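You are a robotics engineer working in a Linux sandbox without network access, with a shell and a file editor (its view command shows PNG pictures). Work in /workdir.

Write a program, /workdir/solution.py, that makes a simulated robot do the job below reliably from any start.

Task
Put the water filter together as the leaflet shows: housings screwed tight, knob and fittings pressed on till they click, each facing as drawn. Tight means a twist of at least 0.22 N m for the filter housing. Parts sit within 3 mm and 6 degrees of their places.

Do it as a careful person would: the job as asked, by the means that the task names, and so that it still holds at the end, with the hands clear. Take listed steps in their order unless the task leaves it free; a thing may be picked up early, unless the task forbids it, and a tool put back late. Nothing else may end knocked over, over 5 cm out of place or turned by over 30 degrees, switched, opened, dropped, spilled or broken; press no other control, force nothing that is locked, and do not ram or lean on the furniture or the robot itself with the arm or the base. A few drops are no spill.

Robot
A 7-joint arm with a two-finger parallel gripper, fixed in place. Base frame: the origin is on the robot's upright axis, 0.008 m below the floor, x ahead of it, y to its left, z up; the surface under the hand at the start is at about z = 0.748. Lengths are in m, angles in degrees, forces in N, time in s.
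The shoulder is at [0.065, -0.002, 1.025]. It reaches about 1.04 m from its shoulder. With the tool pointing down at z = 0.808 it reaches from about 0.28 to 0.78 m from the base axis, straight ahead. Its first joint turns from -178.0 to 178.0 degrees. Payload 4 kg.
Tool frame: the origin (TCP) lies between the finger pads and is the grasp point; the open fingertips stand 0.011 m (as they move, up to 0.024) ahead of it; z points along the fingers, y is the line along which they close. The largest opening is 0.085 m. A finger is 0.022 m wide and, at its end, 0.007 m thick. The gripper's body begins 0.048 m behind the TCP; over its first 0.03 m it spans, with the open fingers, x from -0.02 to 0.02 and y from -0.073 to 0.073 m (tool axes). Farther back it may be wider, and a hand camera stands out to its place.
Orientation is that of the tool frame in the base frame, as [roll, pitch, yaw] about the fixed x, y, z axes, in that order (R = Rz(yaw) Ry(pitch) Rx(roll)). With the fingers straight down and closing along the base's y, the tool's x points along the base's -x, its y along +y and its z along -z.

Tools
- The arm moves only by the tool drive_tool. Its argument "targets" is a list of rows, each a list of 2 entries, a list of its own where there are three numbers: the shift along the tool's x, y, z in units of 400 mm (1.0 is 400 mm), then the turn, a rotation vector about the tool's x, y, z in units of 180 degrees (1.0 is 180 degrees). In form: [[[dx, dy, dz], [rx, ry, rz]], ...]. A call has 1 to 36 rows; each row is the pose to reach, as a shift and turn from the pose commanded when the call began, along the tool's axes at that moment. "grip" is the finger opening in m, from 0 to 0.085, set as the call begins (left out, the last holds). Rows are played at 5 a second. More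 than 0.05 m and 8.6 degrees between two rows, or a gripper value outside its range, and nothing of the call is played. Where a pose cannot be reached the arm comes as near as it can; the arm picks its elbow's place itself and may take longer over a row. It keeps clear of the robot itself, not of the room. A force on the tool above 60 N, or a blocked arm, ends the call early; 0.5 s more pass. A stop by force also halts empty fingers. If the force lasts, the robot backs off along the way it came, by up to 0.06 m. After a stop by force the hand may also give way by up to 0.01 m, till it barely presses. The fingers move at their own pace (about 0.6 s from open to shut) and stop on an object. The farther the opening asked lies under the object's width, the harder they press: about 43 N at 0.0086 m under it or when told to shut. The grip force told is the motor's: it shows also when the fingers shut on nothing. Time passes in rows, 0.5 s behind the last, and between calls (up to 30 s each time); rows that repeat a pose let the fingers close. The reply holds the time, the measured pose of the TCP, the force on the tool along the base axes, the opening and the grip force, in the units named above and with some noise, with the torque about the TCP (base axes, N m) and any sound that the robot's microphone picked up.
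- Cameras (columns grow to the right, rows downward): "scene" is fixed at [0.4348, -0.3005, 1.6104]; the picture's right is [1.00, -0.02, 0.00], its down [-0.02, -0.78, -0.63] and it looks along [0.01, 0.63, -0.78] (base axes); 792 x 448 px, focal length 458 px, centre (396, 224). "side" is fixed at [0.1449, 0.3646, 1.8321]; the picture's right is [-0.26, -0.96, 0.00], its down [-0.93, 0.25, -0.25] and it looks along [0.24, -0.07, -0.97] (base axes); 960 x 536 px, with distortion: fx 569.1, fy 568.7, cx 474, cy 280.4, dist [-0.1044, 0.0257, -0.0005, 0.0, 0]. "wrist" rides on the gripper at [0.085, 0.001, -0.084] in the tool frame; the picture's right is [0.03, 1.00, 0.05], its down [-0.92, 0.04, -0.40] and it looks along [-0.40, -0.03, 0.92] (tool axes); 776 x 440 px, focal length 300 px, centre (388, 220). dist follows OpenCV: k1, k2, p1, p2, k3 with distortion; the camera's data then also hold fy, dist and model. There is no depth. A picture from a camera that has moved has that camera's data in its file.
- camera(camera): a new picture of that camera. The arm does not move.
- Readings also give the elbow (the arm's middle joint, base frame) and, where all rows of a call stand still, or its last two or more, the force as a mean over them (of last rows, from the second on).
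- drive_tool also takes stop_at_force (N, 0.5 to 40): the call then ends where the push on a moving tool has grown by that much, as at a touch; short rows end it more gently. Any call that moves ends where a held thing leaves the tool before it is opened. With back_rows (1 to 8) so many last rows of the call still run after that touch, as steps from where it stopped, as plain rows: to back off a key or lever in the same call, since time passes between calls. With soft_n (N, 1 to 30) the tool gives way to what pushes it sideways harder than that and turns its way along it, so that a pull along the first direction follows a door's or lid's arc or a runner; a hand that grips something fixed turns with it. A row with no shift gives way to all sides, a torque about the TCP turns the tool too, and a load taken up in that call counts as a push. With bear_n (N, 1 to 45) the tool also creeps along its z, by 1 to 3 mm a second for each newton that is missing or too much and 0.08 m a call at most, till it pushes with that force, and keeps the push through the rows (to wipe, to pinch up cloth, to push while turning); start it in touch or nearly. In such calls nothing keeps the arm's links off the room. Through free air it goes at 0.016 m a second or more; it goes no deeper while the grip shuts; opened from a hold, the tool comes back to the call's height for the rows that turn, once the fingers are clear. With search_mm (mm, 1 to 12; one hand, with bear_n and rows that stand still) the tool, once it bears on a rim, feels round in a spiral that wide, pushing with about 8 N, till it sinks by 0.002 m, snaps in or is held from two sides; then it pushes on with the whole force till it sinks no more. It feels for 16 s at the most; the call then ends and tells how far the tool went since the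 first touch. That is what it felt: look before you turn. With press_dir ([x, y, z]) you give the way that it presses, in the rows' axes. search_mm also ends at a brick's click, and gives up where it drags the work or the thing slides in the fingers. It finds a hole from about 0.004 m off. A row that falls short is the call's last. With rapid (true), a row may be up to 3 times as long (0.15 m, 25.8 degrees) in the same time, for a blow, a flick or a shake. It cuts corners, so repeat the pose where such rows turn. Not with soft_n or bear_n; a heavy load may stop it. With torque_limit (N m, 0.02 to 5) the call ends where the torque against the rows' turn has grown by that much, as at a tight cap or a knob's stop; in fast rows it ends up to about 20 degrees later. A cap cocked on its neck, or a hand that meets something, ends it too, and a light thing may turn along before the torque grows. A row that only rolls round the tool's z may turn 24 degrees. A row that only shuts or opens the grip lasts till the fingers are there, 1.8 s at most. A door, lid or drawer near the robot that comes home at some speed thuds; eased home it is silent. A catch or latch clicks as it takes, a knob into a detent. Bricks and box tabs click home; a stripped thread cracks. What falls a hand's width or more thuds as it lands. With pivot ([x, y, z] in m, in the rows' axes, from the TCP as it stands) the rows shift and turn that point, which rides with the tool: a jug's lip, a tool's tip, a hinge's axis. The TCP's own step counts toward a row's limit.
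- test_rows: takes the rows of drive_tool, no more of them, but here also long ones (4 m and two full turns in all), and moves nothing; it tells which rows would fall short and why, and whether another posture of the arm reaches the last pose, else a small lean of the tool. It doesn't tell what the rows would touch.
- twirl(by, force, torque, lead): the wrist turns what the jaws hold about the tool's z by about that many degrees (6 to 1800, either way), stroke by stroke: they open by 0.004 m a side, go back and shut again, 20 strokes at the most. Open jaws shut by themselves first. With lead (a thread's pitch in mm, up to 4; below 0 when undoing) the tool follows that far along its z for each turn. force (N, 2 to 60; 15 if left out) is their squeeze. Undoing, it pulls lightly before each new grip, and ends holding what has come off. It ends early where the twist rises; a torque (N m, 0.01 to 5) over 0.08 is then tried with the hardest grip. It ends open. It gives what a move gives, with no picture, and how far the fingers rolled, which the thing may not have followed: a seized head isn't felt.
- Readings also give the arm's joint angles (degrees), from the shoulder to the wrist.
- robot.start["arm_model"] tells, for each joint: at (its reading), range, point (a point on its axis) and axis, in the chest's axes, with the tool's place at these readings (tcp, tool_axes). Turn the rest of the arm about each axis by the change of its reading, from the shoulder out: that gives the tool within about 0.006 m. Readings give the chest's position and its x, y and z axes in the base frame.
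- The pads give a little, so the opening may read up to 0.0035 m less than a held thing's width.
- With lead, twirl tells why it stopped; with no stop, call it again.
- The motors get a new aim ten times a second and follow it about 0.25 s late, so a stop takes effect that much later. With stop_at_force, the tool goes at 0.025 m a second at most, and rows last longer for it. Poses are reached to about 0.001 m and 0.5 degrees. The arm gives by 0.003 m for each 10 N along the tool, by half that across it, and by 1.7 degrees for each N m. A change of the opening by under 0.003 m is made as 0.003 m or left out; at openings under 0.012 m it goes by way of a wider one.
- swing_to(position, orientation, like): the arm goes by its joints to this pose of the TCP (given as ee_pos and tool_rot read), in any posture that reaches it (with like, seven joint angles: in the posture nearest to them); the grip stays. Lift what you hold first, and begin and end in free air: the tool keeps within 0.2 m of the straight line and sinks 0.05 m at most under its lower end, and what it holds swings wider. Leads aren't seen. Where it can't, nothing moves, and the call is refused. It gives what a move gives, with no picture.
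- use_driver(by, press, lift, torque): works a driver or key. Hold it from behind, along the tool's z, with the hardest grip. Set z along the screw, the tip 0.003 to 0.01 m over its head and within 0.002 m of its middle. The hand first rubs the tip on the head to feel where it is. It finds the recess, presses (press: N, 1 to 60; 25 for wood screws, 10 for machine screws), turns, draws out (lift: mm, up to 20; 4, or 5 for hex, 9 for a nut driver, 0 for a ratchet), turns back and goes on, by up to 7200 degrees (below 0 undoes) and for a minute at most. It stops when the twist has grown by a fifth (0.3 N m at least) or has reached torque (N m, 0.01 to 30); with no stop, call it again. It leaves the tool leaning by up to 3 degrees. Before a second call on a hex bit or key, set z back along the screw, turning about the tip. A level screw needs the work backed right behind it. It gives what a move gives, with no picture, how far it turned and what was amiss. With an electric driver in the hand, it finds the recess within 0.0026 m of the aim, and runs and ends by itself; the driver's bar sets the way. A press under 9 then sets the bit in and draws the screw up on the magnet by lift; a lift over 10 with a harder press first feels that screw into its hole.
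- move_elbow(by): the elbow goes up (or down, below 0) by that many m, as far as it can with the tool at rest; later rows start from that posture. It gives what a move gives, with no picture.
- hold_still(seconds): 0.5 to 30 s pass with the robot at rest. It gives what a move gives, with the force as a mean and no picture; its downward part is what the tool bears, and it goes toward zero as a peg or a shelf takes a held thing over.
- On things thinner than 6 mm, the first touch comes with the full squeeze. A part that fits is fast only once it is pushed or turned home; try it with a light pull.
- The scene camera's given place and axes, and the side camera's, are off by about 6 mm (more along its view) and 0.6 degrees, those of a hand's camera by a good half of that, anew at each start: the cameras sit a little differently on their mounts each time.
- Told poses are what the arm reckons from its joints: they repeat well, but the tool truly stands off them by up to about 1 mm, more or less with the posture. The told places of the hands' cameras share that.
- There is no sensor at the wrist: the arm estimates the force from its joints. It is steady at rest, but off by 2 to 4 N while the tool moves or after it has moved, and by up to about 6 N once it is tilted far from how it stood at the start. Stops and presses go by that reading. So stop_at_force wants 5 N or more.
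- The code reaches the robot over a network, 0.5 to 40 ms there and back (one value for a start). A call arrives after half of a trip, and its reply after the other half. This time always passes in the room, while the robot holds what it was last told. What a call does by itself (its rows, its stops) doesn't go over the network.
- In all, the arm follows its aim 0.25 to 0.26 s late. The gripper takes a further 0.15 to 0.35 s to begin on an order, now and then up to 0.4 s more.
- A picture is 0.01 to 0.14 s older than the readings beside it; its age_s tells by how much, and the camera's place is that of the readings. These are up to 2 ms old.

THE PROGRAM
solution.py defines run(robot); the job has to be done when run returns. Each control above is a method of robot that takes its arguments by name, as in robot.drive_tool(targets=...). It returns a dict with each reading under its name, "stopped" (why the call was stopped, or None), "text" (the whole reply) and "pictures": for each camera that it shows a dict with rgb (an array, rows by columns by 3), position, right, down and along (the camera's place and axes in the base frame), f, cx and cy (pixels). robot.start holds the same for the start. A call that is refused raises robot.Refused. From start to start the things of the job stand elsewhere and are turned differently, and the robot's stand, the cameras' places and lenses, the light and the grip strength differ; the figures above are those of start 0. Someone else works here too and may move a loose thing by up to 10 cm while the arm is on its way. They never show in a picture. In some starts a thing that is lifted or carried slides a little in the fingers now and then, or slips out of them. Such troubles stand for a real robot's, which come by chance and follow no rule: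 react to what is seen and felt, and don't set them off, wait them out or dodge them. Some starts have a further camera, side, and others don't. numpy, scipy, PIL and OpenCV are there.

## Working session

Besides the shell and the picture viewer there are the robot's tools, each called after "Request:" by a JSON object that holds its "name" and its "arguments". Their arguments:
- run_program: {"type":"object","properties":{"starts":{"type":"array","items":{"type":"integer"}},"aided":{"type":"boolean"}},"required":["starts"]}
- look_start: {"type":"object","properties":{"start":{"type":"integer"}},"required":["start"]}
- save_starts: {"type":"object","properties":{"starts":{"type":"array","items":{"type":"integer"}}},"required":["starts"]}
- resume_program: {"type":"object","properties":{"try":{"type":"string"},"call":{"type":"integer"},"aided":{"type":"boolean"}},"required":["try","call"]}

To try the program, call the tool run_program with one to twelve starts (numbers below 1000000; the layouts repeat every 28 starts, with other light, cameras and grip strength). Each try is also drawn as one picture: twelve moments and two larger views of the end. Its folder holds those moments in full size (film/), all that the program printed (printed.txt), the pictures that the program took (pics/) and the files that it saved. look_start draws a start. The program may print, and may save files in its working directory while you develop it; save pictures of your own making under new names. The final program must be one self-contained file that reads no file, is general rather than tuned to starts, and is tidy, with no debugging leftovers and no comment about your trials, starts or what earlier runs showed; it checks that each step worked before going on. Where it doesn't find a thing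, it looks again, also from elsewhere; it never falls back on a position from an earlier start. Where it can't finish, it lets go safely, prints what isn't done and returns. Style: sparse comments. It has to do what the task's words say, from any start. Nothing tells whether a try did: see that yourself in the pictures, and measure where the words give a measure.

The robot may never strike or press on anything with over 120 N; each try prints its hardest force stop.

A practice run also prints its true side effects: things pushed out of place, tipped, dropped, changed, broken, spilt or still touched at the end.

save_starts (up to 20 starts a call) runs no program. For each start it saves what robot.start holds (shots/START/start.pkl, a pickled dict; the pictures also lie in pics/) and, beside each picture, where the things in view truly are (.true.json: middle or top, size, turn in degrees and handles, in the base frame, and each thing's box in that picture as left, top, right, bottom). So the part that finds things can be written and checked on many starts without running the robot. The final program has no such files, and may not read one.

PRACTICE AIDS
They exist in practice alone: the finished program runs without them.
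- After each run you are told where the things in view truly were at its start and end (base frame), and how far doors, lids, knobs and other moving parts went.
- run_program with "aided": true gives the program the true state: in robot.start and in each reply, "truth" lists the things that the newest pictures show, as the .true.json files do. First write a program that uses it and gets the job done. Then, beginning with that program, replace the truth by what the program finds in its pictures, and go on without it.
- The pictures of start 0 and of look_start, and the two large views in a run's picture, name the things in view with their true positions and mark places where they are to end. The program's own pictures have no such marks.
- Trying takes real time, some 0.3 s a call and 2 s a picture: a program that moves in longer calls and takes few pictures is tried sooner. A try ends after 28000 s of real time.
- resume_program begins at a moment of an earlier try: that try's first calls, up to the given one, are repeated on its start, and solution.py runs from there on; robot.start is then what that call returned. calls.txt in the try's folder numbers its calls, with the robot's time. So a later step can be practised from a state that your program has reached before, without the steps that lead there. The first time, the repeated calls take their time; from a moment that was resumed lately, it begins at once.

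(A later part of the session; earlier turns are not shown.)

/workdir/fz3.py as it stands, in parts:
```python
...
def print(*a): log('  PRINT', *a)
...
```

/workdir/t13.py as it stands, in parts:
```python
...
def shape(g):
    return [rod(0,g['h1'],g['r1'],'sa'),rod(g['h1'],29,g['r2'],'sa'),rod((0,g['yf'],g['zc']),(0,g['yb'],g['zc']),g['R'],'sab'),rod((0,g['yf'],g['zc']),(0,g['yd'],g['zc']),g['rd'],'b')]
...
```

Request:
{"name": "run_program", "arguments": {"starts": [1042,1043,1044,1045,1046,1047,1048,1049]}}

```text
start 1042: the program ran to its end; ended at 1154 s after 647 calls; force stops 0; side effects: none; picture: runs/051_start1042/film.png
truly, at the start (base frame, m): filter base middle [0.316, 0.452, 0.759], turned -30.0 degrees; sealing ring middle [0.05, 0.822, 0.762], turned 74.0 degrees; core tube middle [-0.002, 0.709, 0.811], turned 1.0 degrees; white sediment cartridge middle [0.016, 0.6, 0.805], turned 69.0 degrees; sealing ring middle [0.119, 0.769, 0.762], turned -134.0 degrees; core tube middle [0.071, 0.663, 0.811], turned 149.0 degrees; black carbon cartridge middle [-0.048, 0.658, 0.805], turned -147.0 degrees; sealing ring middle [0.193, 0.724, 0.762], turned 63.0 degrees; core tube middle [0.126, 0.608, 0.811], turned -101.0 degrees; orange ceramic cartridge middle [0.079, 0.56, 0.805], turned 61.0 degrees; valve core middle [0.582, 0.297, 0.772], turned -79.0 degrees; filter housing middle [0.479, 0.253, 0.813], turned 158.0 degrees; filter housing middle [0.523, 0.192, 0.813], turned 63.0 degrees; filter housing middle [0.614, 0.128, 0.813], turned -7.0 degrees; hose elbow middle [0.586, 0.416, 0.777], turned -34.0 degrees; pressure gauge middle [0.541, 0.324, 0.786], turned -94.0 degrees
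truly, at the end (base frame, m): filter base middle [0.317, 0.453, 0.759], turned -30.0 degrees; sealing ring middle [0.406, 0.435, 0.768], turned 164.0 degrees; core tube middle [0.406, 0.435, 0.825], turned -130.0 degrees; white sediment cartridge middle [0.258, 0.523, 0.819], turned 169.0 degrees; sealing ring middle [0.333, 0.479, 0.768], turned 14.0 degrees; core tube middle [0.332, 0.479, 0.825], turned -36.0 degrees; black carbon cartridge middle [0.333, 0.479, 0.819], turned 9.0 degrees; sealing ring middle [0.258, 0.522, 0.768], turned 118.0 degrees; core tube middle [0.257, 0.522, 0.825], turned 77.0 degrees; orange ceramic cartridge middle [0.407, 0.435, 0.819], turned -30.0 degrees; valve core middle [0.332, 0.395, 0.788], turned 12.0 degrees; filter housing middle [0.258, 0.522, 0.831], turned 79.0 degrees; filter housing middle [0.332, 0.479, 0.831], turned 67.0 degrees; filter housing middle [0.406, 0.435, 0.831], turned -177.0 degrees; hose elbow middle [0.184, 0.482, 0.791], turned -31.0 degrees; pressure gauge middle [0.258, 0.438, 0.802], turned -31.0 degrees
knob: it isn't where it was
The water filter is put together.

start 1043: the program ran to its end; ended at 1189 s after 736 calls; force stops 0; side effects: none; picture: runs/051_start1043/film.png
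truly, at the start (base frame, m): filter base middle [0.44, 0.397, 0.765], turned -82.0 degrees; sealing ring middle [0.251, 0.783, 0.767], turned 53.0 degrees; core tube middle [0.216, 0.691, 0.814], turned 137.0 degrees; white sediment cartridge middle [0.12, 0.617, 0.808], turned 141.0 degrees; sealing ring middle [0.326, 0.74, 0.767], turned -126.0 degrees; core tube middle [0.265, 0.629, 0.814], turned -136.0 degrees; black carbon cartridge middle [0.208, 0.567, 0.808], turned -140.0 degrees; sealing ring middle [0.39, 0.699, 0.767], turned -122.0 degrees; core tube middle [0.305, 0.6, 0.814], turned -73.0 degrees; orange ceramic cartridge middle [0.253, 0.532, 0.808], turned 64.0 degrees; valve core middle [0.677, 0.122, 0.777], turned -122.0 degrees; filter housing middle [0.514, 0.16, 0.815], turned -99.0 degrees; filter housing middle [0.569, 0.081, 0.815], turned -173.0 degrees; filter housing middle [0.644, 0.016, 0.815], turned 7.0 degrees; hose elbow middle [0.701, 0.256, 0.782], turned -55.0 degrees; pressure gauge middle [0.637, 0.227, 0.79], turned -173.0 degrees
truly, at the end (base frame, m): filter base middle [0.441, 0.398, 0.765], turned -82.0 degrees; sealing ring middle [0.479, 0.321, 0.773], turned 101.0 degrees; core tube middle [0.48, 0.321, 0.827], turned -93.0 degrees; white sediment cartridge middle [0.458, 0.482, 0.821], turned -106.0 degrees; sealing ring middle [0.469, 0.402, 0.773], turned -126.0 degrees; core tube middle [0.458, 0.482, 0.827], turned -87.0 degrees; black carbon cartridge middle [0.469, 0.401, 0.821], turned -103.0 degrees; sealing ring middle [0.457, 0.482, 0.773], turned -117.0 degrees; core tube middle [0.468, 0.401, 0.827], turned 65.0 degrees; orange ceramic cartridge middle [0.479, 0.32, 0.821], turned -166.0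 degrees; valve core middle [0.406, 0.352, 0.792], turned -36.0 degrees; filter housing middle [0.457, 0.482, 0.833], turned -172.0 degrees; filter housing middle [0.48, 0.321, 0.833], turned 96.0 degrees; filter housing middle [0.469, 0.402, 0.833], turned -76.0 degrees; hose elbow middle [0.384, 0.513, 0.795], turned -82.0 degrees; pressure gauge middle [0.395, 0.433, 0.805], turned -82.0 degrees
The water filter is put together.

start 1044: the program ran to its end; ended at 1113 s after 693 calls; force stops 0; side effects: none; picture: runs/051_start1044/film.png
truly, at the start (base frame, m): filter base middle [0.435, 0.354, 0.771], turned -45.0 degrees; sealing ring middle [0.344, 0.76, 0.773], turned -138.0 degrees; core tube middle [0.216, 0.713, 0.823], turned 4.0 degrees; white sediment cartridge middle [0.167, 0.678, 0.817], turned 100.0 degrees; sealing ring middle [0.377, 0.681, 0.773], turned 52.0 degrees; core tube middle [0.301, 0.628, 0.823], turned -97.0 degrees; black carbon cartridge middle [0.182, 0.607, 0.817], turned -122.0 degrees; sealing ring middle [0.418, 0.602, 0.773], turned -169.0 degrees; core tube middle [0.314, 0.562, 0.823], turned 105.0 degrees; orange ceramic cartridge middle [0.22, 0.514, 0.817], turned 31.0 degrees; valve core middle [0.652, 0.086, 0.784], turned -134.0 degrees; filter housing middle [0.506, 0.074, 0.825], turned 176.0 degrees; filter housing middle [0.576, 0.052, 0.825], turned 29.0 degrees; filter housing middle [0.637, -0.054, 0.825], turned 146.0 degrees; hose elbow middle [0.677, 0.23, 0.788], turned -50.0 degrees; pressure gauge middle [0.608, 0.174, 0.8], turned -50.0 degrees
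truly, at the end (base frame, m): filter base middle [0.435, 0.354, 0.771], turned -45.0 degrees; sealing ring middle [0.456, 0.375, 0.779], turned 2.0 degrees; core tube middle [0.518, 0.314, 0.837], turned -168.0 degrees; white sediment cartridge middle [0.395, 0.436, 0.831], turned -134.0 degrees; sealing ring middle [0.518, 0.313, 0.779], turned -8.0 degrees; core tube middle [0.456, 0.375, 0.837], turned 159.0 degrees; black carbon cartridge middle [0.456, 0.376, 0.831], turned 143.0 degrees; sealing ring middle [0.394, 0.436, 0.779], turned -41.0 degrees; core tube middle [0.394, 0.436, 0.837], turned -80.0 degrees; orange ceramic cartridge middle [0.518, 0.314, 0.831], turned -62.0 degrees; valve core middle [0.435, 0.293, 0.799], turned 0.0 degrees; filter housing middle [0.394, 0.436, 0.843], turned 79.0 degrees; filter housing middle [0.456, 0.375, 0.843], turned 112.0 degrees; filter housing middle [0.518, 0.314, 0.843], turned -141.0 degrees; hose elbow middle [0.312, 0.415, 0.802], turned -46.0 degrees; pressure gauge middle [0.373, 0.354, 0.814], turned -45.0 degrees
sealing ring: the grip missed it
The water filter is put together.

start 1045: the simulator could not run this start; take another

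start 1046: the program ran to its end; ended at 1088 s after 657 calls; force stops 0; side effects: none; picture: runs/051_start1046/film.png
truly, at the start (base frame, m): filter base middle [0.461, 0.297, 0.769], turned -68.0 degrees; sealing ring middle [0.339, 0.744, 0.772], turned -147.0 degrees; core tube middle [0.24, 0.661, 0.82], turned -101.0 degrees; white sediment cartridge middle [0.252, 0.487, 0.815], turned -41.0 degrees; sealing ring middle [0.383, 0.678, 0.772], turned 25.0 degrees; core tube middle [0.271, 0.605, 0.82], turned -14.0 degrees; black carbon cartridge middle [0.193, 0.562, 0.815], turned 79.0 degrees; sealing ring middle [0.429, 0.606, 0.772], turned -148.0 degrees; core tube middle [0.342, 0.554, 0.82], turned 177.0 degrees; orange ceramic cartridge middle [0.149, 0.648, 0.815], turned 66.0 degrees; valve core middle [0.684, 0.042, 0.782], turned -111.0 degrees; filter housing middle [0.553, 0.105, 0.822], turned -88.0 degrees; filter housing middle [0.561, 0.014, 0.822], turned -138.0 degrees; filter housing middle [0.603, -0.059, 0.822], turned -44.0 degrees; hose elbow middle [0.717, 0.178, 0.787], turned -60.0 degrees; pressure gauge middle [0.647, 0.107, 0.796], turned -156.0 degrees
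truly, at the end (base frame, m): filter base middle [0.461, 0.297, 0.769], turned -68.0 degrees; sealing ring middle [0.519, 0.23, 0.778], turned -76.0 degrees; core tube middle [0.52, 0.23, 0.834], turned 53.0 degrees; white sediment cartridge middle [0.456, 0.387, 0.828], turned 112.0 degrees; sealing ring middle [0.455, 0.386, 0.778], turned 65.0 degrees; core tube middle [0.487, 0.308, 0.834], turned 129.0 degrees; black carbon cartridge middle [0.487, 0.309, 0.828], turned -139.0 degrees; sealing ring middle [0.488, 0.308, 0.778], turned -69.0 degrees; core tube middle [0.456, 0.387, 0.834], turned -20.0 degrees; orange ceramic cartridge middle [0.52, 0.23, 0.828], turned -161.0 degrees; valve core middle [0.438, 0.242, 0.797], turned -20.0 degrees; filter housing middle [0.456, 0.387, 0.84], turned 147.0 degrees; filter housing middle [0.488, 0.308, 0.84], turned -172.0 degrees; filter housing middle [0.52, 0.23, 0.84], turned -141.0 degrees; hose elbow middle [0.374, 0.398, 0.8], turned -67.0 degrees; pressure gauge middle [0.406, 0.32, 0.811], turned -68.0 degrees
The water filter is put together.

start 1047: the program ran to its end; ended at 1066 s after 600 calls; force stops 0; side effects: none; picture: runs/051_start1047/film.png
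truly, at the start (base frame, m): filter base middle [0.302, 0.456, 0.756], turned -39.0 degrees; sealing ring middle [0.032, 0.814, 0.759], turned -126.0 degrees; core tube middle [-0.037, 0.701, 0.807], turned 97.0 degrees; white sediment cartridge middle [0.045, 0.527, 0.802], turned -70.0 degrees; sealing ring middle [0.096, 0.767, 0.759], turned -113.0 degrees; core tube middle [0.054, 0.667, 0.807], turned -40.0 degrees; black carbon cartridge middle [-0.005, 0.6, 0.802], turned -166.0 degrees; sealing ring middle [0.168, 0.71, 0.759], turned 72.0 degrees; core tube middle [0.076, 0.616, 0.807], turned 53.0 degrees; orange ceramic cartridge middle [-0.079, 0.645, 0.802], turned -70.0 degrees; valve core middle [0.579, 0.331, 0.771], turned 53.0 degrees; filter housing middle [0.419, 0.289, 0.809], turned 94.0 degrees; filter housing middle [0.506, 0.258, 0.809], turned -143.0 degrees; filter housing middle [0.568, 0.191, 0.809], turned 137.0 degrees; hose elbow middle [0.567, 0.449, 0.774], turned -37.0 degrees; pressure gauge middle [0.517, 0.4, 0.783], turned 55.0 degrees
truly, at the end (base frame, m): filter base middle [0.302, 0.457, 0.756], turned -40.0 degrees; sealing ring middle [0.386, 0.426, 0.764], turned 74.0 degrees; core tube middle [0.386, 0.425, 0.821], turned -111.0 degrees; white sediment cartridge middle [0.256, 0.534, 0.815], turned 80.0 degrees; sealing ring middle [0.321, 0.479, 0.764], turned -43.0 degrees; core tube middle [0.321, 0.48, 0.821], turned 112.0 degrees; black carbon cartridge middle [0.321, 0.479, 0.815], turned -15.0 degrees; sealing ring middle [0.255, 0.534, 0.764], turned 117.0 degrees; core tube middle [0.255, 0.534, 0.821], turned -175.0 degrees; orange ceramic cartridge middle [0.387, 0.425, 0.815], turned 71.0 degrees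; valve core middle [0.308, 0.397, 0.784], turned 174.0 degrees; filter housing middle [0.32, 0.48, 0.827], turned -100.0 degrees; filter housing middle [0.255, 0.534, 0.827], turned 21.0 degrees; filter housing middle [0.386, 0.426, 0.827], turned -64.0 degrees; hose elbow middle [0.177, 0.506, 0.787], turned -40.0 degrees; pressure gauge middle [0.242, 0.452, 0.798], turned -39.0 degrees
filter housing: it slipped from the fingers
The water filter is put together.

start 1048: the program ran to its end; ended at 1085 s after 623 calls; force stops 0; side effects: none; picture: runs/051_start1048/film.png
truly, at the start (base frame, m): filter base middle [0.445, 0.347, 0.766], turned -61.0 degrees; sealing ring middle [0.323, 0.747, 0.768], turned 43.0 degrees; core tube middle [0.225, 0.662, 0.816], turned -106.0 degrees; white sediment cartridge middle [0.286, 0.474, 0.81], turned -7.0 degrees; sealing ring middle [0.376, 0.685, 0.768], turned 44.0 degrees; core tube middle [0.31, 0.612, 0.816], turned -101.0 degrees; black carbon cartridge middle [0.212, 0.545, 0.81], turned -104.0 degrees; sealing ring middle [0.428, 0.615, 0.768], turned 63.0 degrees; core tube middle [0.352, 0.551, 0.816], turned 62.0 degrees; orange ceramic cartridge middle [0.152, 0.63, 0.81], turned -59.0 degrees; valve core middle [0.651, 0.117, 0.78], turned 40.0 degrees; filter housing middle [0.496, 0.121, 0.817], turned 80.0 degrees; filter housing middle [0.541, 0.026, 0.817], turned 63.0 degrees; filter housing middle [0.605, 0.005, 0.817], turned 9.0 degrees; hose elbow middle [0.667, 0.233, 0.783], turned -50.0 degrees; pressure gauge middle [0.602, 0.206, 0.792], turned 145.0 degrees
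truly, at the end (base frame, m): filter base middle [0.445, 0.348, 0.766], turned -61.0 degrees; sealing ring middle [0.471, 0.361, 0.774], turned 87.0 degrees; core tube middle [0.511, 0.288, 0.829], turned 63.0 degrees; white sediment cartridge middle [0.43, 0.435, 0.824], turned 155.0 degrees; sealing ring middle [0.511, 0.289, 0.774], turned 168.0 degrees; core tube middle [0.43, 0.434, 0.829], turned 68.0 degrees; black carbon cartridge middle [0.47, 0.362, 0.824], turned 45.0 degrees; sealing ring middle [0.43, 0.434, 0.774], turned -107.0 degrees; core tube middle [0.47, 0.362, 0.829], turned -129.0 degrees; orange ceramic cartridge middle [0.511, 0.289, 0.824], turned 80.0 degrees; valve core middle [0.429, 0.291, 0.793], turned 160.0 degrees; filter housing middle [0.43, 0.435, 0.835], turned -89.0 degrees; filter housing middle [0.47, 0.361, 0.835], turned -117.0 degrees; filter housing middle [0.511, 0.288, 0.835], turned -180.0 degrees; hose elbow middle [0.348, 0.437, 0.796], turned -61.0 degrees; pressure gauge middle [0.389, 0.364, 0.807], turned -61.0 degrees
sealing ring: it slipped from the fingers
The water filter is put together.

start 1049: the program ran to its end; ended at 1000 s after 586 calls; force stops 0; side effects: none; picture: runs/051_start1049/film.png
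truly, at the start (base frame, m): filter base middle [0.423, 0.389, 0.771], turned -53.0 degrees; sealing ring middle [0.302, 0.784, 0.774], turned 42.0 degrees; core tube middle [0.208, 0.69, 0.824], turned -2.0 degrees; white sediment cartridge middle [0.111, 0.682, 0.818], turned 40.0 degrees; sealing ring middle [0.35, 0.713, 0.774], turned 36.0 degrees; core tube middle [0.278, 0.641, 0.824], turned 123.0 degrees; black carbon cartridge middle [0.192, 0.59, 0.818], turned 65.0 degrees; sealing ring middle [0.398, 0.637, 0.774], turned -148.0 degrees; core tube middle [0.285, 0.564, 0.824], turned 79.0 degrees; orange ceramic cartridge middle [0.244, 0.525, 0.818], turned 150.0 degrees; valve core middle [0.66, 0.131, 0.786], turned 43.0 degrees; filter housing middle [0.501, 0.107, 0.826], turned 32.0 degrees; filter housing middle [0.568, 0.068, 0.826], turned -174.0 degrees; filter housing middle [0.632, -0.043, 0.826], turned 165.0 degrees; hose elbow middle [0.668, 0.254, 0.789], turned -47.0 degrees; pressure gauge middle [0.607, 0.216, 0.799], turned -170.0 degrees
truly, at the end (base frame, m): filter base middle [0.423, 0.39, 0.771], turned -53.0 degrees; sealing ring middle [0.447, 0.409, 0.78], turned -120.0 degrees; core tube middle [0.499, 0.338, 0.838], turned -153.0 degrees; white sediment cartridge middle [0.394, 0.479, 0.832], turned -173.0 degrees; sealing ring middle [0.499, 0.338, 0.78], turned -173.0 degrees; core tube middle [0.394, 0.478, 0.838], turned -82.0 degrees; black carbon cartridge middle [0.448, 0.408, 0.832], turned -138.0 degrees; sealing ring middle [0.394, 0.479, 0.78], turned 65.0 degrees; core tube middle [0.447, 0.408, 0.838], turned -114.0 degrees; orange ceramic cartridge middle [0.5, 0.338, 0.832], turned 47.0 degrees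; valve core middle [0.414, 0.329, 0.8], turned 171.0 degrees; filter housing middle [0.447, 0.408, 0.845], turned -82.0 degrees; filter housing middle [0.394, 0.479, 0.845], turned 83.0 degrees; filter housing middle [0.499, 0.338, 0.845], turned 40.0 degrees; hose elbow middle [0.309, 0.469, 0.803], turned -53.0 degrees; pressure gauge middle [0.361, 0.399, 0.815], turned -53.0 degrees
The water filter is put together.
```

```bash
cd /workdir && cmp solution.py runs/051_start1049/solution.py && echo same && cat > ends.py <<'E'
import sys,glob,cv2,numpy as np
ims=[]
for d in sorted(sum((glob.glob(f'runs/{r}_*') for r in sys.argv[1:]),[])):
    fs=sorted(glob.glob(d+'/film/*.png'))
    if not fs: continue
    im=cv2.imread(fs[-1]); h,w=im.shape[:2]
    im=cv2.resize(im[int(.2*h):int(.85*h),int(.28*w):int(.76*w)],(330,250),interpolation=cv2.INTER_AREA)
    cv2.putText(im,d[-4:],(3,14),0,0.5,(0,255,255),1); ims.append(im)
while len(ims)%4: ims.append(ims[0]*0)
cv2.imwrite('v/z.png',np.vstack([np.hstack(ims[k:k+4]) for k in range(0,len(ims),4)])); print(h,w)
E
python ends.py 051; ls runs/051_start1045 2>&1 | head
```

```text
same
400 640
pics
printed.txt
solution.py
```

View /workdir/v/z.png

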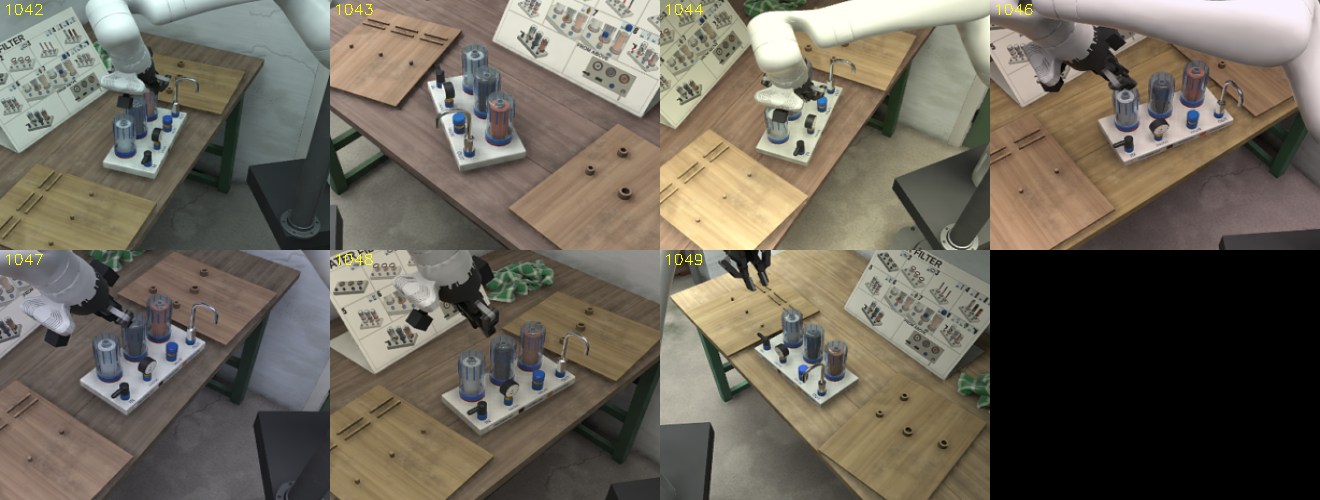

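```bash
cd /workdir && cmp solution.py runs/051_start1049/solution.py && echo same; cat runs/051_start1045/printed.txt; ls runs/051_start1045/pics | wc -l; cat /sys/fs/cgroup/memory.events 2>/dev/null
```

```text
same
black cartridge: it slipped from the fingers
black cartridge: it isn't where it was
black cartridge: it isn't where it was
black cartridge: it isn't where it was
black cartridge: it isn't where it was
black cartridge: it isn't where it was
black cartridge: it isn't where it was
black cartridge: it isn't where it was
black cartridge: it isn't where it was
black cartridge: it isn't where it was
black cartridge: it isn't where it was
black cartridge: it isn't where it was
black cartridge: it isn't where it was
black cartridge: it isn't where it was
black cartridge: it isn't where it was
black cartridge: it isn't where it was
1026
```

Request:
{"name": "run_program", "arguments": {"starts": [1050,1051,1052,1045]}}

```text
start 1050: the program ran to its end; ended at 1034 s after 598 calls; force stops 0; side effects: none; picture: runs/052_start1050/film.png
truly, at the start (base frame, m): filter base middle [0.488, 0.32, 0.756], turned -54.0 degrees; sealing ring middle [0.361, 0.742, 0.758], turned -147.0 degrees; core tube middle [0.289, 0.673, 0.805], turned 41.0 degrees; white sediment cartridge middle [0.199, 0.619, 0.8], turned 36.0 degrees; sealing ring middle [0.406, 0.679, 0.758], turned 10.0 degrees; core tube middle [0.309, 0.604, 0.805], turned 107.0 degrees; black carbon cartridge middle [0.264, 0.489, 0.8], turned -111.0 degrees; sealing ring middle [0.455, 0.606, 0.758], turned -154.0 degrees; core tube middle [0.376, 0.526, 0.805], turned -21.0 degrees; orange ceramic cartridge middle [0.234, 0.57, 0.8], turned 131.0 degrees; valve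 core middle [0.667, 0.085, 0.768], turned 7.0 degrees; filter housing middle [0.561, 0.119, 0.807], turned -121.0 degrees; filter housing middle [0.581, 0.049, 0.807], turned 130.0 degrees; filter housing middle [0.636, -0.055, 0.807], turned 85.0 degrees; hose elbow middle [0.712, 0.208, 0.773], turned -55.0 degrees; pressure gauge middle [0.642, 0.162, 0.783], turned -55.0 degrees
truly, at the end (base frame, m): filter base middle [0.488, 0.321, 0.756], turned -55.0 degrees; sealing ring middle [0.558, 0.271, 0.764], turned -80.0 degrees; core tube middle [0.558, 0.27, 0.818], turned -93.0 degrees; white sediment cartridge middle [0.464, 0.403, 0.813], turned 121.0 degrees; sealing ring middle [0.511, 0.337, 0.764], turned -145.0 degrees; core tube middle [0.464, 0.403, 0.818], turned -84.0 degrees; black carbon cartridge middle [0.51, 0.337, 0.813], turned 54.0 degrees; sealing ring middle [0.464, 0.403, 0.764], turned -83.0 degrees; core tube middle [0.511, 0.337, 0.818], turned 165.0 degrees; orange ceramic cartridge middle [0.558, 0.271, 0.813], turned 22.0 degrees; valve core middle [0.478, 0.264, 0.783], turned 164.0 degrees; filter housing middle [0.511, 0.337, 0.824], turned 23.0 degrees; filter housing middle [0.558, 0.271, 0.824], turned 163.0 degrees; filter housing middle [0.464, 0.404, 0.824], turned -63.0 degrees; hose elbow middle [0.385, 0.397, 0.786], turned -57.0 degrees; pressure gauge middle [0.431, 0.331, 0.796], turned -54.0 degrees
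The water filter is put together.

start 1051: the program ran to its end; ended at 1121 s after 670 calls; force stops 0; side effects: none; picture: runs/052_start1051/film.png
truly, at the start (base frame, m): filter base middle [0.271, 0.489, 0.755], turned -21.0 degrees; sealing ring middle [-0.015, 0.8, 0.757], turned -117.0 degrees; core tube middle [-0.083, 0.676, 0.806], turned 171.0 degrees; white sediment cartridge middle [0.073, 0.55, 0.8], turned 108.0 degrees; sealing ring middle [0.06, 0.77, 0.757], turned -85.0 degrees; core tube middle [-0.009, 0.659, 0.806], turned -103.0 degrees; black carbon cartridge middle [-0.072, 0.616, 0.8], turned -109.0 degrees; sealing ring middle [0.137, 0.737, 0.757], turned 48.0 degrees; core tube middle [0.08, 0.618, 0.806], turned -10.0 degrees; orange ceramic cartridge middle [-0.024, 0.585, 0.8], turned 149.0 degrees; valve core middle [0.596, 0.357, 0.769], turned 58.0 degrees; filter housing middle [0.466, 0.28, 0.807], turned -17.0 degrees; filter housing middle [0.528, 0.239, 0.807], turned 105.0 degrees; filter housing middle [0.621, 0.199, 0.807], turned 126.0 degrees; hose elbow middle [0.573, 0.473, 0.772], turned -32.0 degrees; pressure gauge middle [0.516, 0.414, 0.781], turned -109.0 degrees
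truly, at the end (base frame, m): filter base middle [0.271, 0.489, 0.755], turned -21.0 degrees; sealing ring middle [0.361, 0.486, 0.763], turned -4.0 degrees; core tube middle [0.36, 0.486, 0.819], turned 38.0 degrees; white sediment cartridge middle [0.203, 0.546, 0.814], turned -74.0 degrees; sealing ring middle [0.282, 0.516, 0.763], turned 47.0 degrees; core tube middle [0.281, 0.517, 0.819], turned 147.0 degrees; black carbon cartridge middle [0.281, 0.517, 0.814], turned 90.0 degrees; sealing ring middle [0.203, 0.547, 0.763], turned 103.0 degrees; core tube middle [0.203, 0.547, 0.819], turned 180.0 degrees; orange ceramic cartridge middle [0.359, 0.485, 0.814], turned 57.0 degrees; valve core middle [0.295, 0.435, 0.783], turned -142.0 degrees; filter housing middle [0.202, 0.547, 0.826], turned -77.0 degrees; filter housing middle [0.281, 0.516, 0.826], turned -136.0 degrees; filter housing middle [0.361, 0.486, 0.826], turned -133.0 degrees; hose elbow middle [0.137, 0.495, 0.786], turned -19.0 degrees; pressure gauge middle [0.216, 0.465, 0.797], turned -21.0 degrees
The water filter is put together.

start 1052: the program ran to its end; ended at 1060 s after 633 calls; force stops 0; side effects: none; picture: runs/052_start1052/film.png
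truly, at the start (base frame, m): filter base middle [0.452, 0.33, 0.757], turned -59.0 degrees; sealing ring middle [0.372, 0.758, 0.759], turned -156.0 degrees; core tube middle [0.292, 0.693, 0.808], turned 112.0 degrees; white sediment cartridge middle [0.269, 0.509, 0.802], turned 140.0 degrees; sealing ring middle [0.416, 0.685, 0.759], turned 31.0 degrees; core tube middle [0.329, 0.627, 0.808], turned -32.0 degrees; black carbon cartridge middle [0.203, 0.65, 0.802], turned 123.0 degrees; sealing ring middle [0.453, 0.617, 0.759], turned -129.0 degrees; core tube middle [0.337, 0.546, 0.808], turned -50.0 degrees; orange ceramic cartridge middle [0.253, 0.574, 0.802], turned -37.0 degrees; valve core middle [0.66, 0.096, 0.771], turned 30.0 degrees; filter housing middle [0.527, 0.116, 0.809], turned 178.0 degrees; filter housing middle [0.549, 0.046, 0.809], turned 9.0 degrees; filter housing middle [0.605, -0.015, 0.809], turned -166.0 degrees; hose elbow middle [0.695, 0.209, 0.774], turned -60.0 degrees; pressure gauge middle [0.606, 0.151, 0.783], turned -171.0 degrees
truly, at the end (base frame, m): filter base middle [0.452, 0.329, 0.757], turned -60.0 degrees; sealing ring middle [0.519, 0.269, 0.773], turned 4.0 degrees; core tube middle [0.291, 0.694, 0.808], turned 113.0 degrees; white sediment cartridge middle [0.269, 0.509, 0.802], turned 141.0 degrees; sealing ring middle [0.476, 0.344, 0.765], turned -126.0 degrees; core tube middle [0.329, 0.628, 0.808], turned -32.0 degrees; black carbon cartridge middle [0.202, 0.65, 0.802], turned 123.0 degrees; sealing ring middle [0.434, 0.416, 0.765], turned -80.0 degrees; core tube middle [0.337, 0.547, 0.808], turned -50.0 degrees; orange ceramic cartridge middle [0.252, 0.574, 0.802], turned -36.0 degrees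; valve core middle [0.66, 0.096, 0.771], turned 30.0 degrees; filter housing middle [0.527, 0.116, 0.809], turned 178.0 degrees; filter housing middle [0.549, 0.046, 0.809], turned 9.0 degrees; filter housing middle [0.605, -0.015, 0.809], turned -166.0 degrees; hose elbow middle [0.695, 0.209, 0.774], turned -60.0 degrees; pressure gauge middle [0.606, 0.151, 0.783], turned -171.0 degrees
sealing ring: it missed its socket
sealing ring: it missed its socket
sealing ring: it missed its socket
sealing ring: it missed its socket
sealing ring: it missed its socket
sealing ring: it missed its socket
sealing ring: it missed its socket
sealing ring: it missed its socket
sealing ring: it missed its socket
sealing ring: it missed its socket
sealing ring: it missed its socket
sealing ring: it missed its socket
sealing ring: it missed its socket
sealing ring: it missed its socket
sealing ring: it missed its socket
sealing ring: it missed its socket
sealing ring: it missed its socket
sealing ring: it missed its socket
sealing ring: it missed its socket
sealing ring: it missed its socket
Stopped: the sealing ring couldn't be put on. Not done: sealing ring, core tube, core tube, core tube, white cartridge, black cartridge, orange cartridge, filter housing, filter housing, filter housing, valve core, knob, hose elbow, pressure gauge, spout.

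start 1045: the program ran to its end; ended at 1070 s after 620 calls; force stops 0; side effects: none; picture: runs/052_start1045/film.png
truly, at the start (base frame, m): filter base middle [0.364, 0.407, 0.763], turned -50.0 degrees; sealing ring middle [0.221, 0.799, 0.766], turned 56.0 degrees; core tube middle [0.114, 0.738, 0.816], turned -76.0 degrees; white sediment cartridge middle [0.147, 0.59, 0.81], turned -152.0 degrees; sealing ring middle [0.272, 0.738, 0.766], turned -163.0 degrees; core tube middle [0.162, 0.648, 0.816], turned -35.0 degrees; black carbon cartridge middle [0.083, 0.661, 0.81], turned 71.0 degrees; sealing ring middle [0.335, 0.675, 0.766], turned -140.0 degrees; core tube middle [0.245, 0.591, 0.816], turned 106.0 degrees; orange ceramic cartridge middle [0.176, 0.543, 0.81], turned 131.0 degrees; valve core middle [0.625, 0.188, 0.776], turned 123.0 degrees; filter housing middle [0.491, 0.197, 0.818], turned -101.0 degrees; filter housing middle [0.541, 0.137, 0.818], turned 2.0 degrees; filter housing middle [0.589, 0.047, 0.818], turned 40.0 degrees; hose elbow middle [0.684, 0.31, 0.781], turned -57.0 degrees; pressure gauge middle [0.608, 0.263, 0.793], turned -57.0 degrees
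truly, at the end (base frame, m): filter base middle [0.363, 0.408, 0.763], turned -49.0 degrees; sealing ring middle [0.443, 0.36, 0.772], turned -90.0 degrees; core tube middle [0.443, 0.361, 0.83], turned 29.0 degrees; white sediment cartridge middle [0.329, 0.493, 0.824], turned -62.0 degrees; sealing ring middle [0.329, 0.493, 0.772], turned -116.0 degrees; core tube middle [0.329, 0.494, 0.83], turned 120.0 degrees; black carbon cartridge middle [0.386, 0.427, 0.824], turned -135.0 degrees; sealing ring middle [0.386, 0.427, 0.772], turned -60.0 degrees; core tube middle [0.386, 0.427, 0.83], turned -116.0 degrees; orange ceramic cartridge middle [0.443, 0.36, 0.824], turned -72.0 degrees; valve core middle [0.359, 0.346, 0.792], turned -87.0 degrees; filter housing middle [0.386, 0.427, 0.837], turned -44.0 degrees; filter housing middle [0.329, 0.494, 0.837], turned 108.0 degrees; filter housing middle [0.443, 0.361, 0.837], turned 85.0 degrees; hose elbow middle [0.244, 0.479, 0.795], turned -49.0 degrees; pressure gauge middle [0.301, 0.413, 0.807], turned -49.0 degrees
The water filter is put together.
```

```bash
cd /workdir && cat > pv.py <<'E'
import sys,glob,cv2,numpy as np
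def pics(run): return sorted(glob.glob(f'runs/{run}/pics/*wrist.png'),key=lambda f:int(f.split('/')[-1].split('_')[0]))
def sheet(items,w=330,cols=4):
    ims=[]
    for run,k in items:
        im=cv2.resize(cv2.imread(pics(run)[k-1]),(w,w*440//776),interpolation=cv2.INTER_AREA); cv2.putText(im,f'{run[-4:]}:{k}',(3,14),0,0.45,(0,255,255),1); ims.append(im)
    while len(ims)%cols: ims.append(ims[0]*0)
    cv2.imwrite('v/z.png',np.vstack([np.hstack(ims[k:k+cols]) for k in range(0,len(ims),cols)]))
if __name__=='__main__':
    print(len(pics('052_start1052')),len(pics('051_start1045')),pics('052_start1052')[0])
    sheet([('052_start1052',k) for k in (29,30,31,32,33,34,37,38)]+[('051_start1045',k) for k in range(53,69)])
E
python pv.py
```

```text
230 511 runs/052_start1052/pics/000_wrist.png
```

View /workdir/v/z.png

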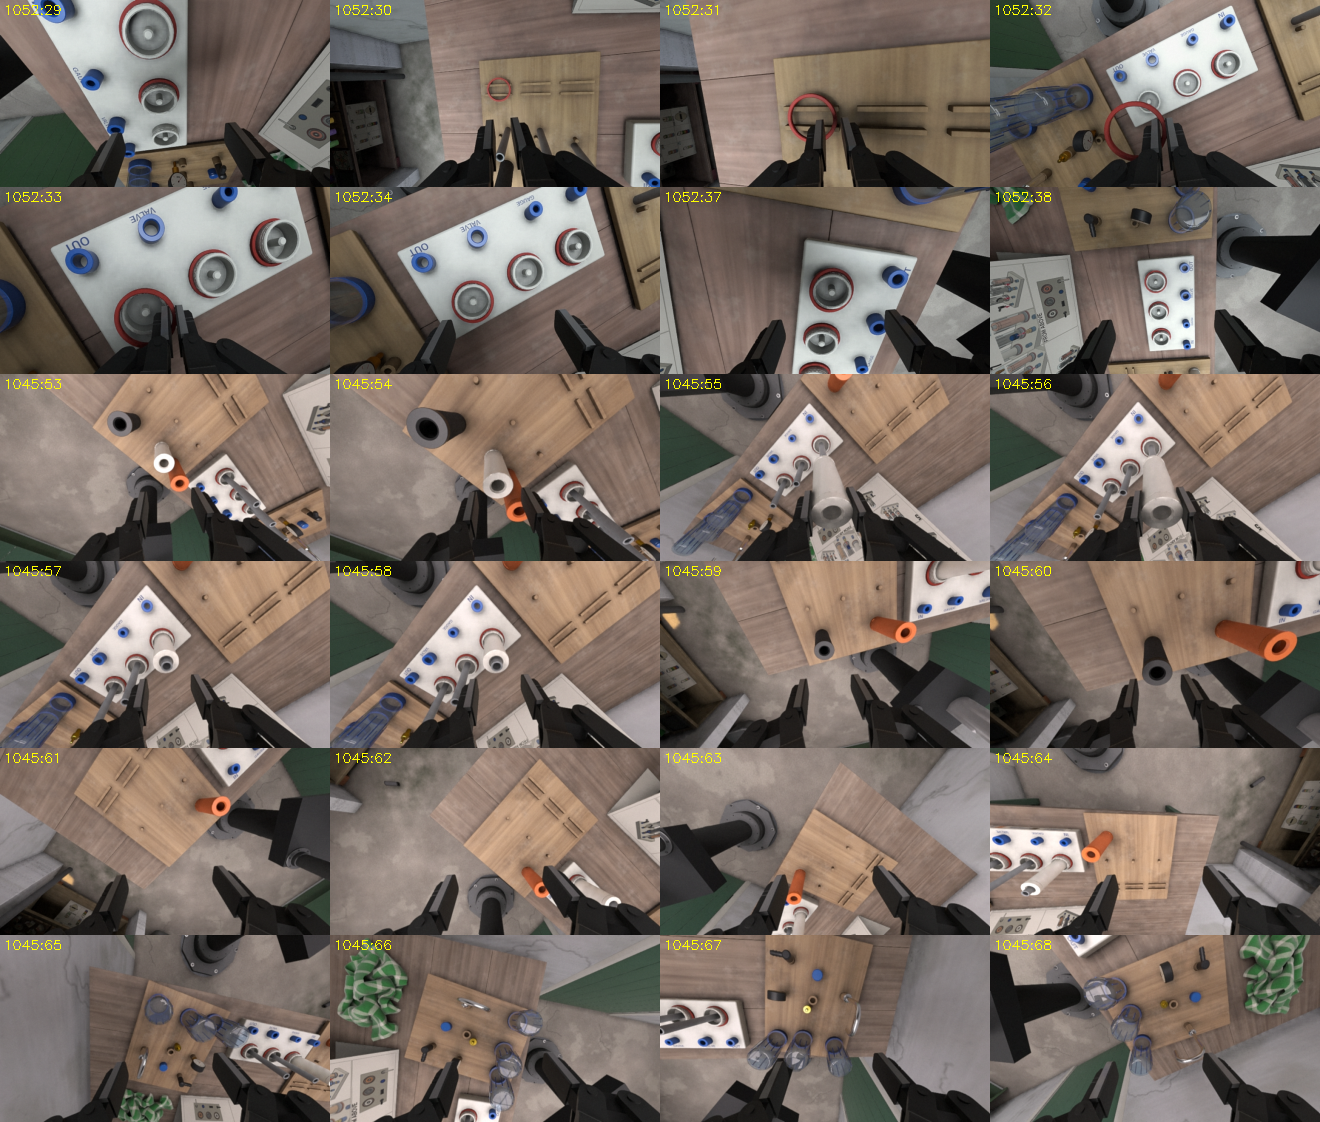

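```bash
cd /workdir && grep -n "def " src/n_steps.py && grep -n "redness" -r src
```

```text
10:    def __init__(self, robot):
21:    def goal(self, step, z):
25:    def high_goal(self, step, z):
29:    def carried(self):
33:    def foot_height(self):
36:    def next_step(self):
42:    def must(self, went_through, trouble):
48:    def check_hold(self):
55:    def rise(self, z, pivot=None):
60:    def sight(self, part, grasp, z, move, **options):
67:    def find_again(self, part):
81:    def fetch(self, plan):
104:    def reach_down(self, p, R):
115:    def close_on(self, part, p, R):
130:    def nudge(self, found, grasp_cost):
153:    def lift_clear(self, least=0.0):
159:    def set_down(self, there):
170:    def carry(self, step):
185:    def align(self, step, wide=False, in_doubt=False):
202:    def lower(self, step, offset):
212:    def feel_rim(self, step):
224:    def seat(self, step):
237:    def slide_down(self, step):
257:    def square_up(self):
273:    def push(self, force, travel):
284:    def press_on(self, step, spot, R, run_up):
301:    def press_home(self, step, clicks):
321:    def screw_tight(self, step):
345:    def stands_twist(self, p, outwards, width):
361:    def let_go(self):
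368:    def seat_ring(self, seated):
394:    def sits(self, step, placed, views):
407:    def inspect(self, step):
422:    def stand_back(self):
426:    def lookouts(self, sides):
429:    def search(self, kind, everywhere):
446:    def attempt(self, step, number):
488:    def assemble(self, step):
498:    def begin(self):
506:    def run(self):
523:def run(robot):
src/d_parts.py:389:    def redness(ring):
src/d_parts.py:402:    options = [(redness(seated) + 0.05, seated)] + [(redness(ring), ring) for ring in caught]
src/d_parts.py:403:    log('     redness', round(options[0][0], 2), round(max(o[0] for o in options[1:]), 2))
src/n_steps.py:375:            redness, ring = ring_on_socket(seated, Finder([view, cell.look()], cell.white, seated.scale), cell.base)
src/n_steps.py:377:            self.must(redness > 0.6, "it missed its socket")
```

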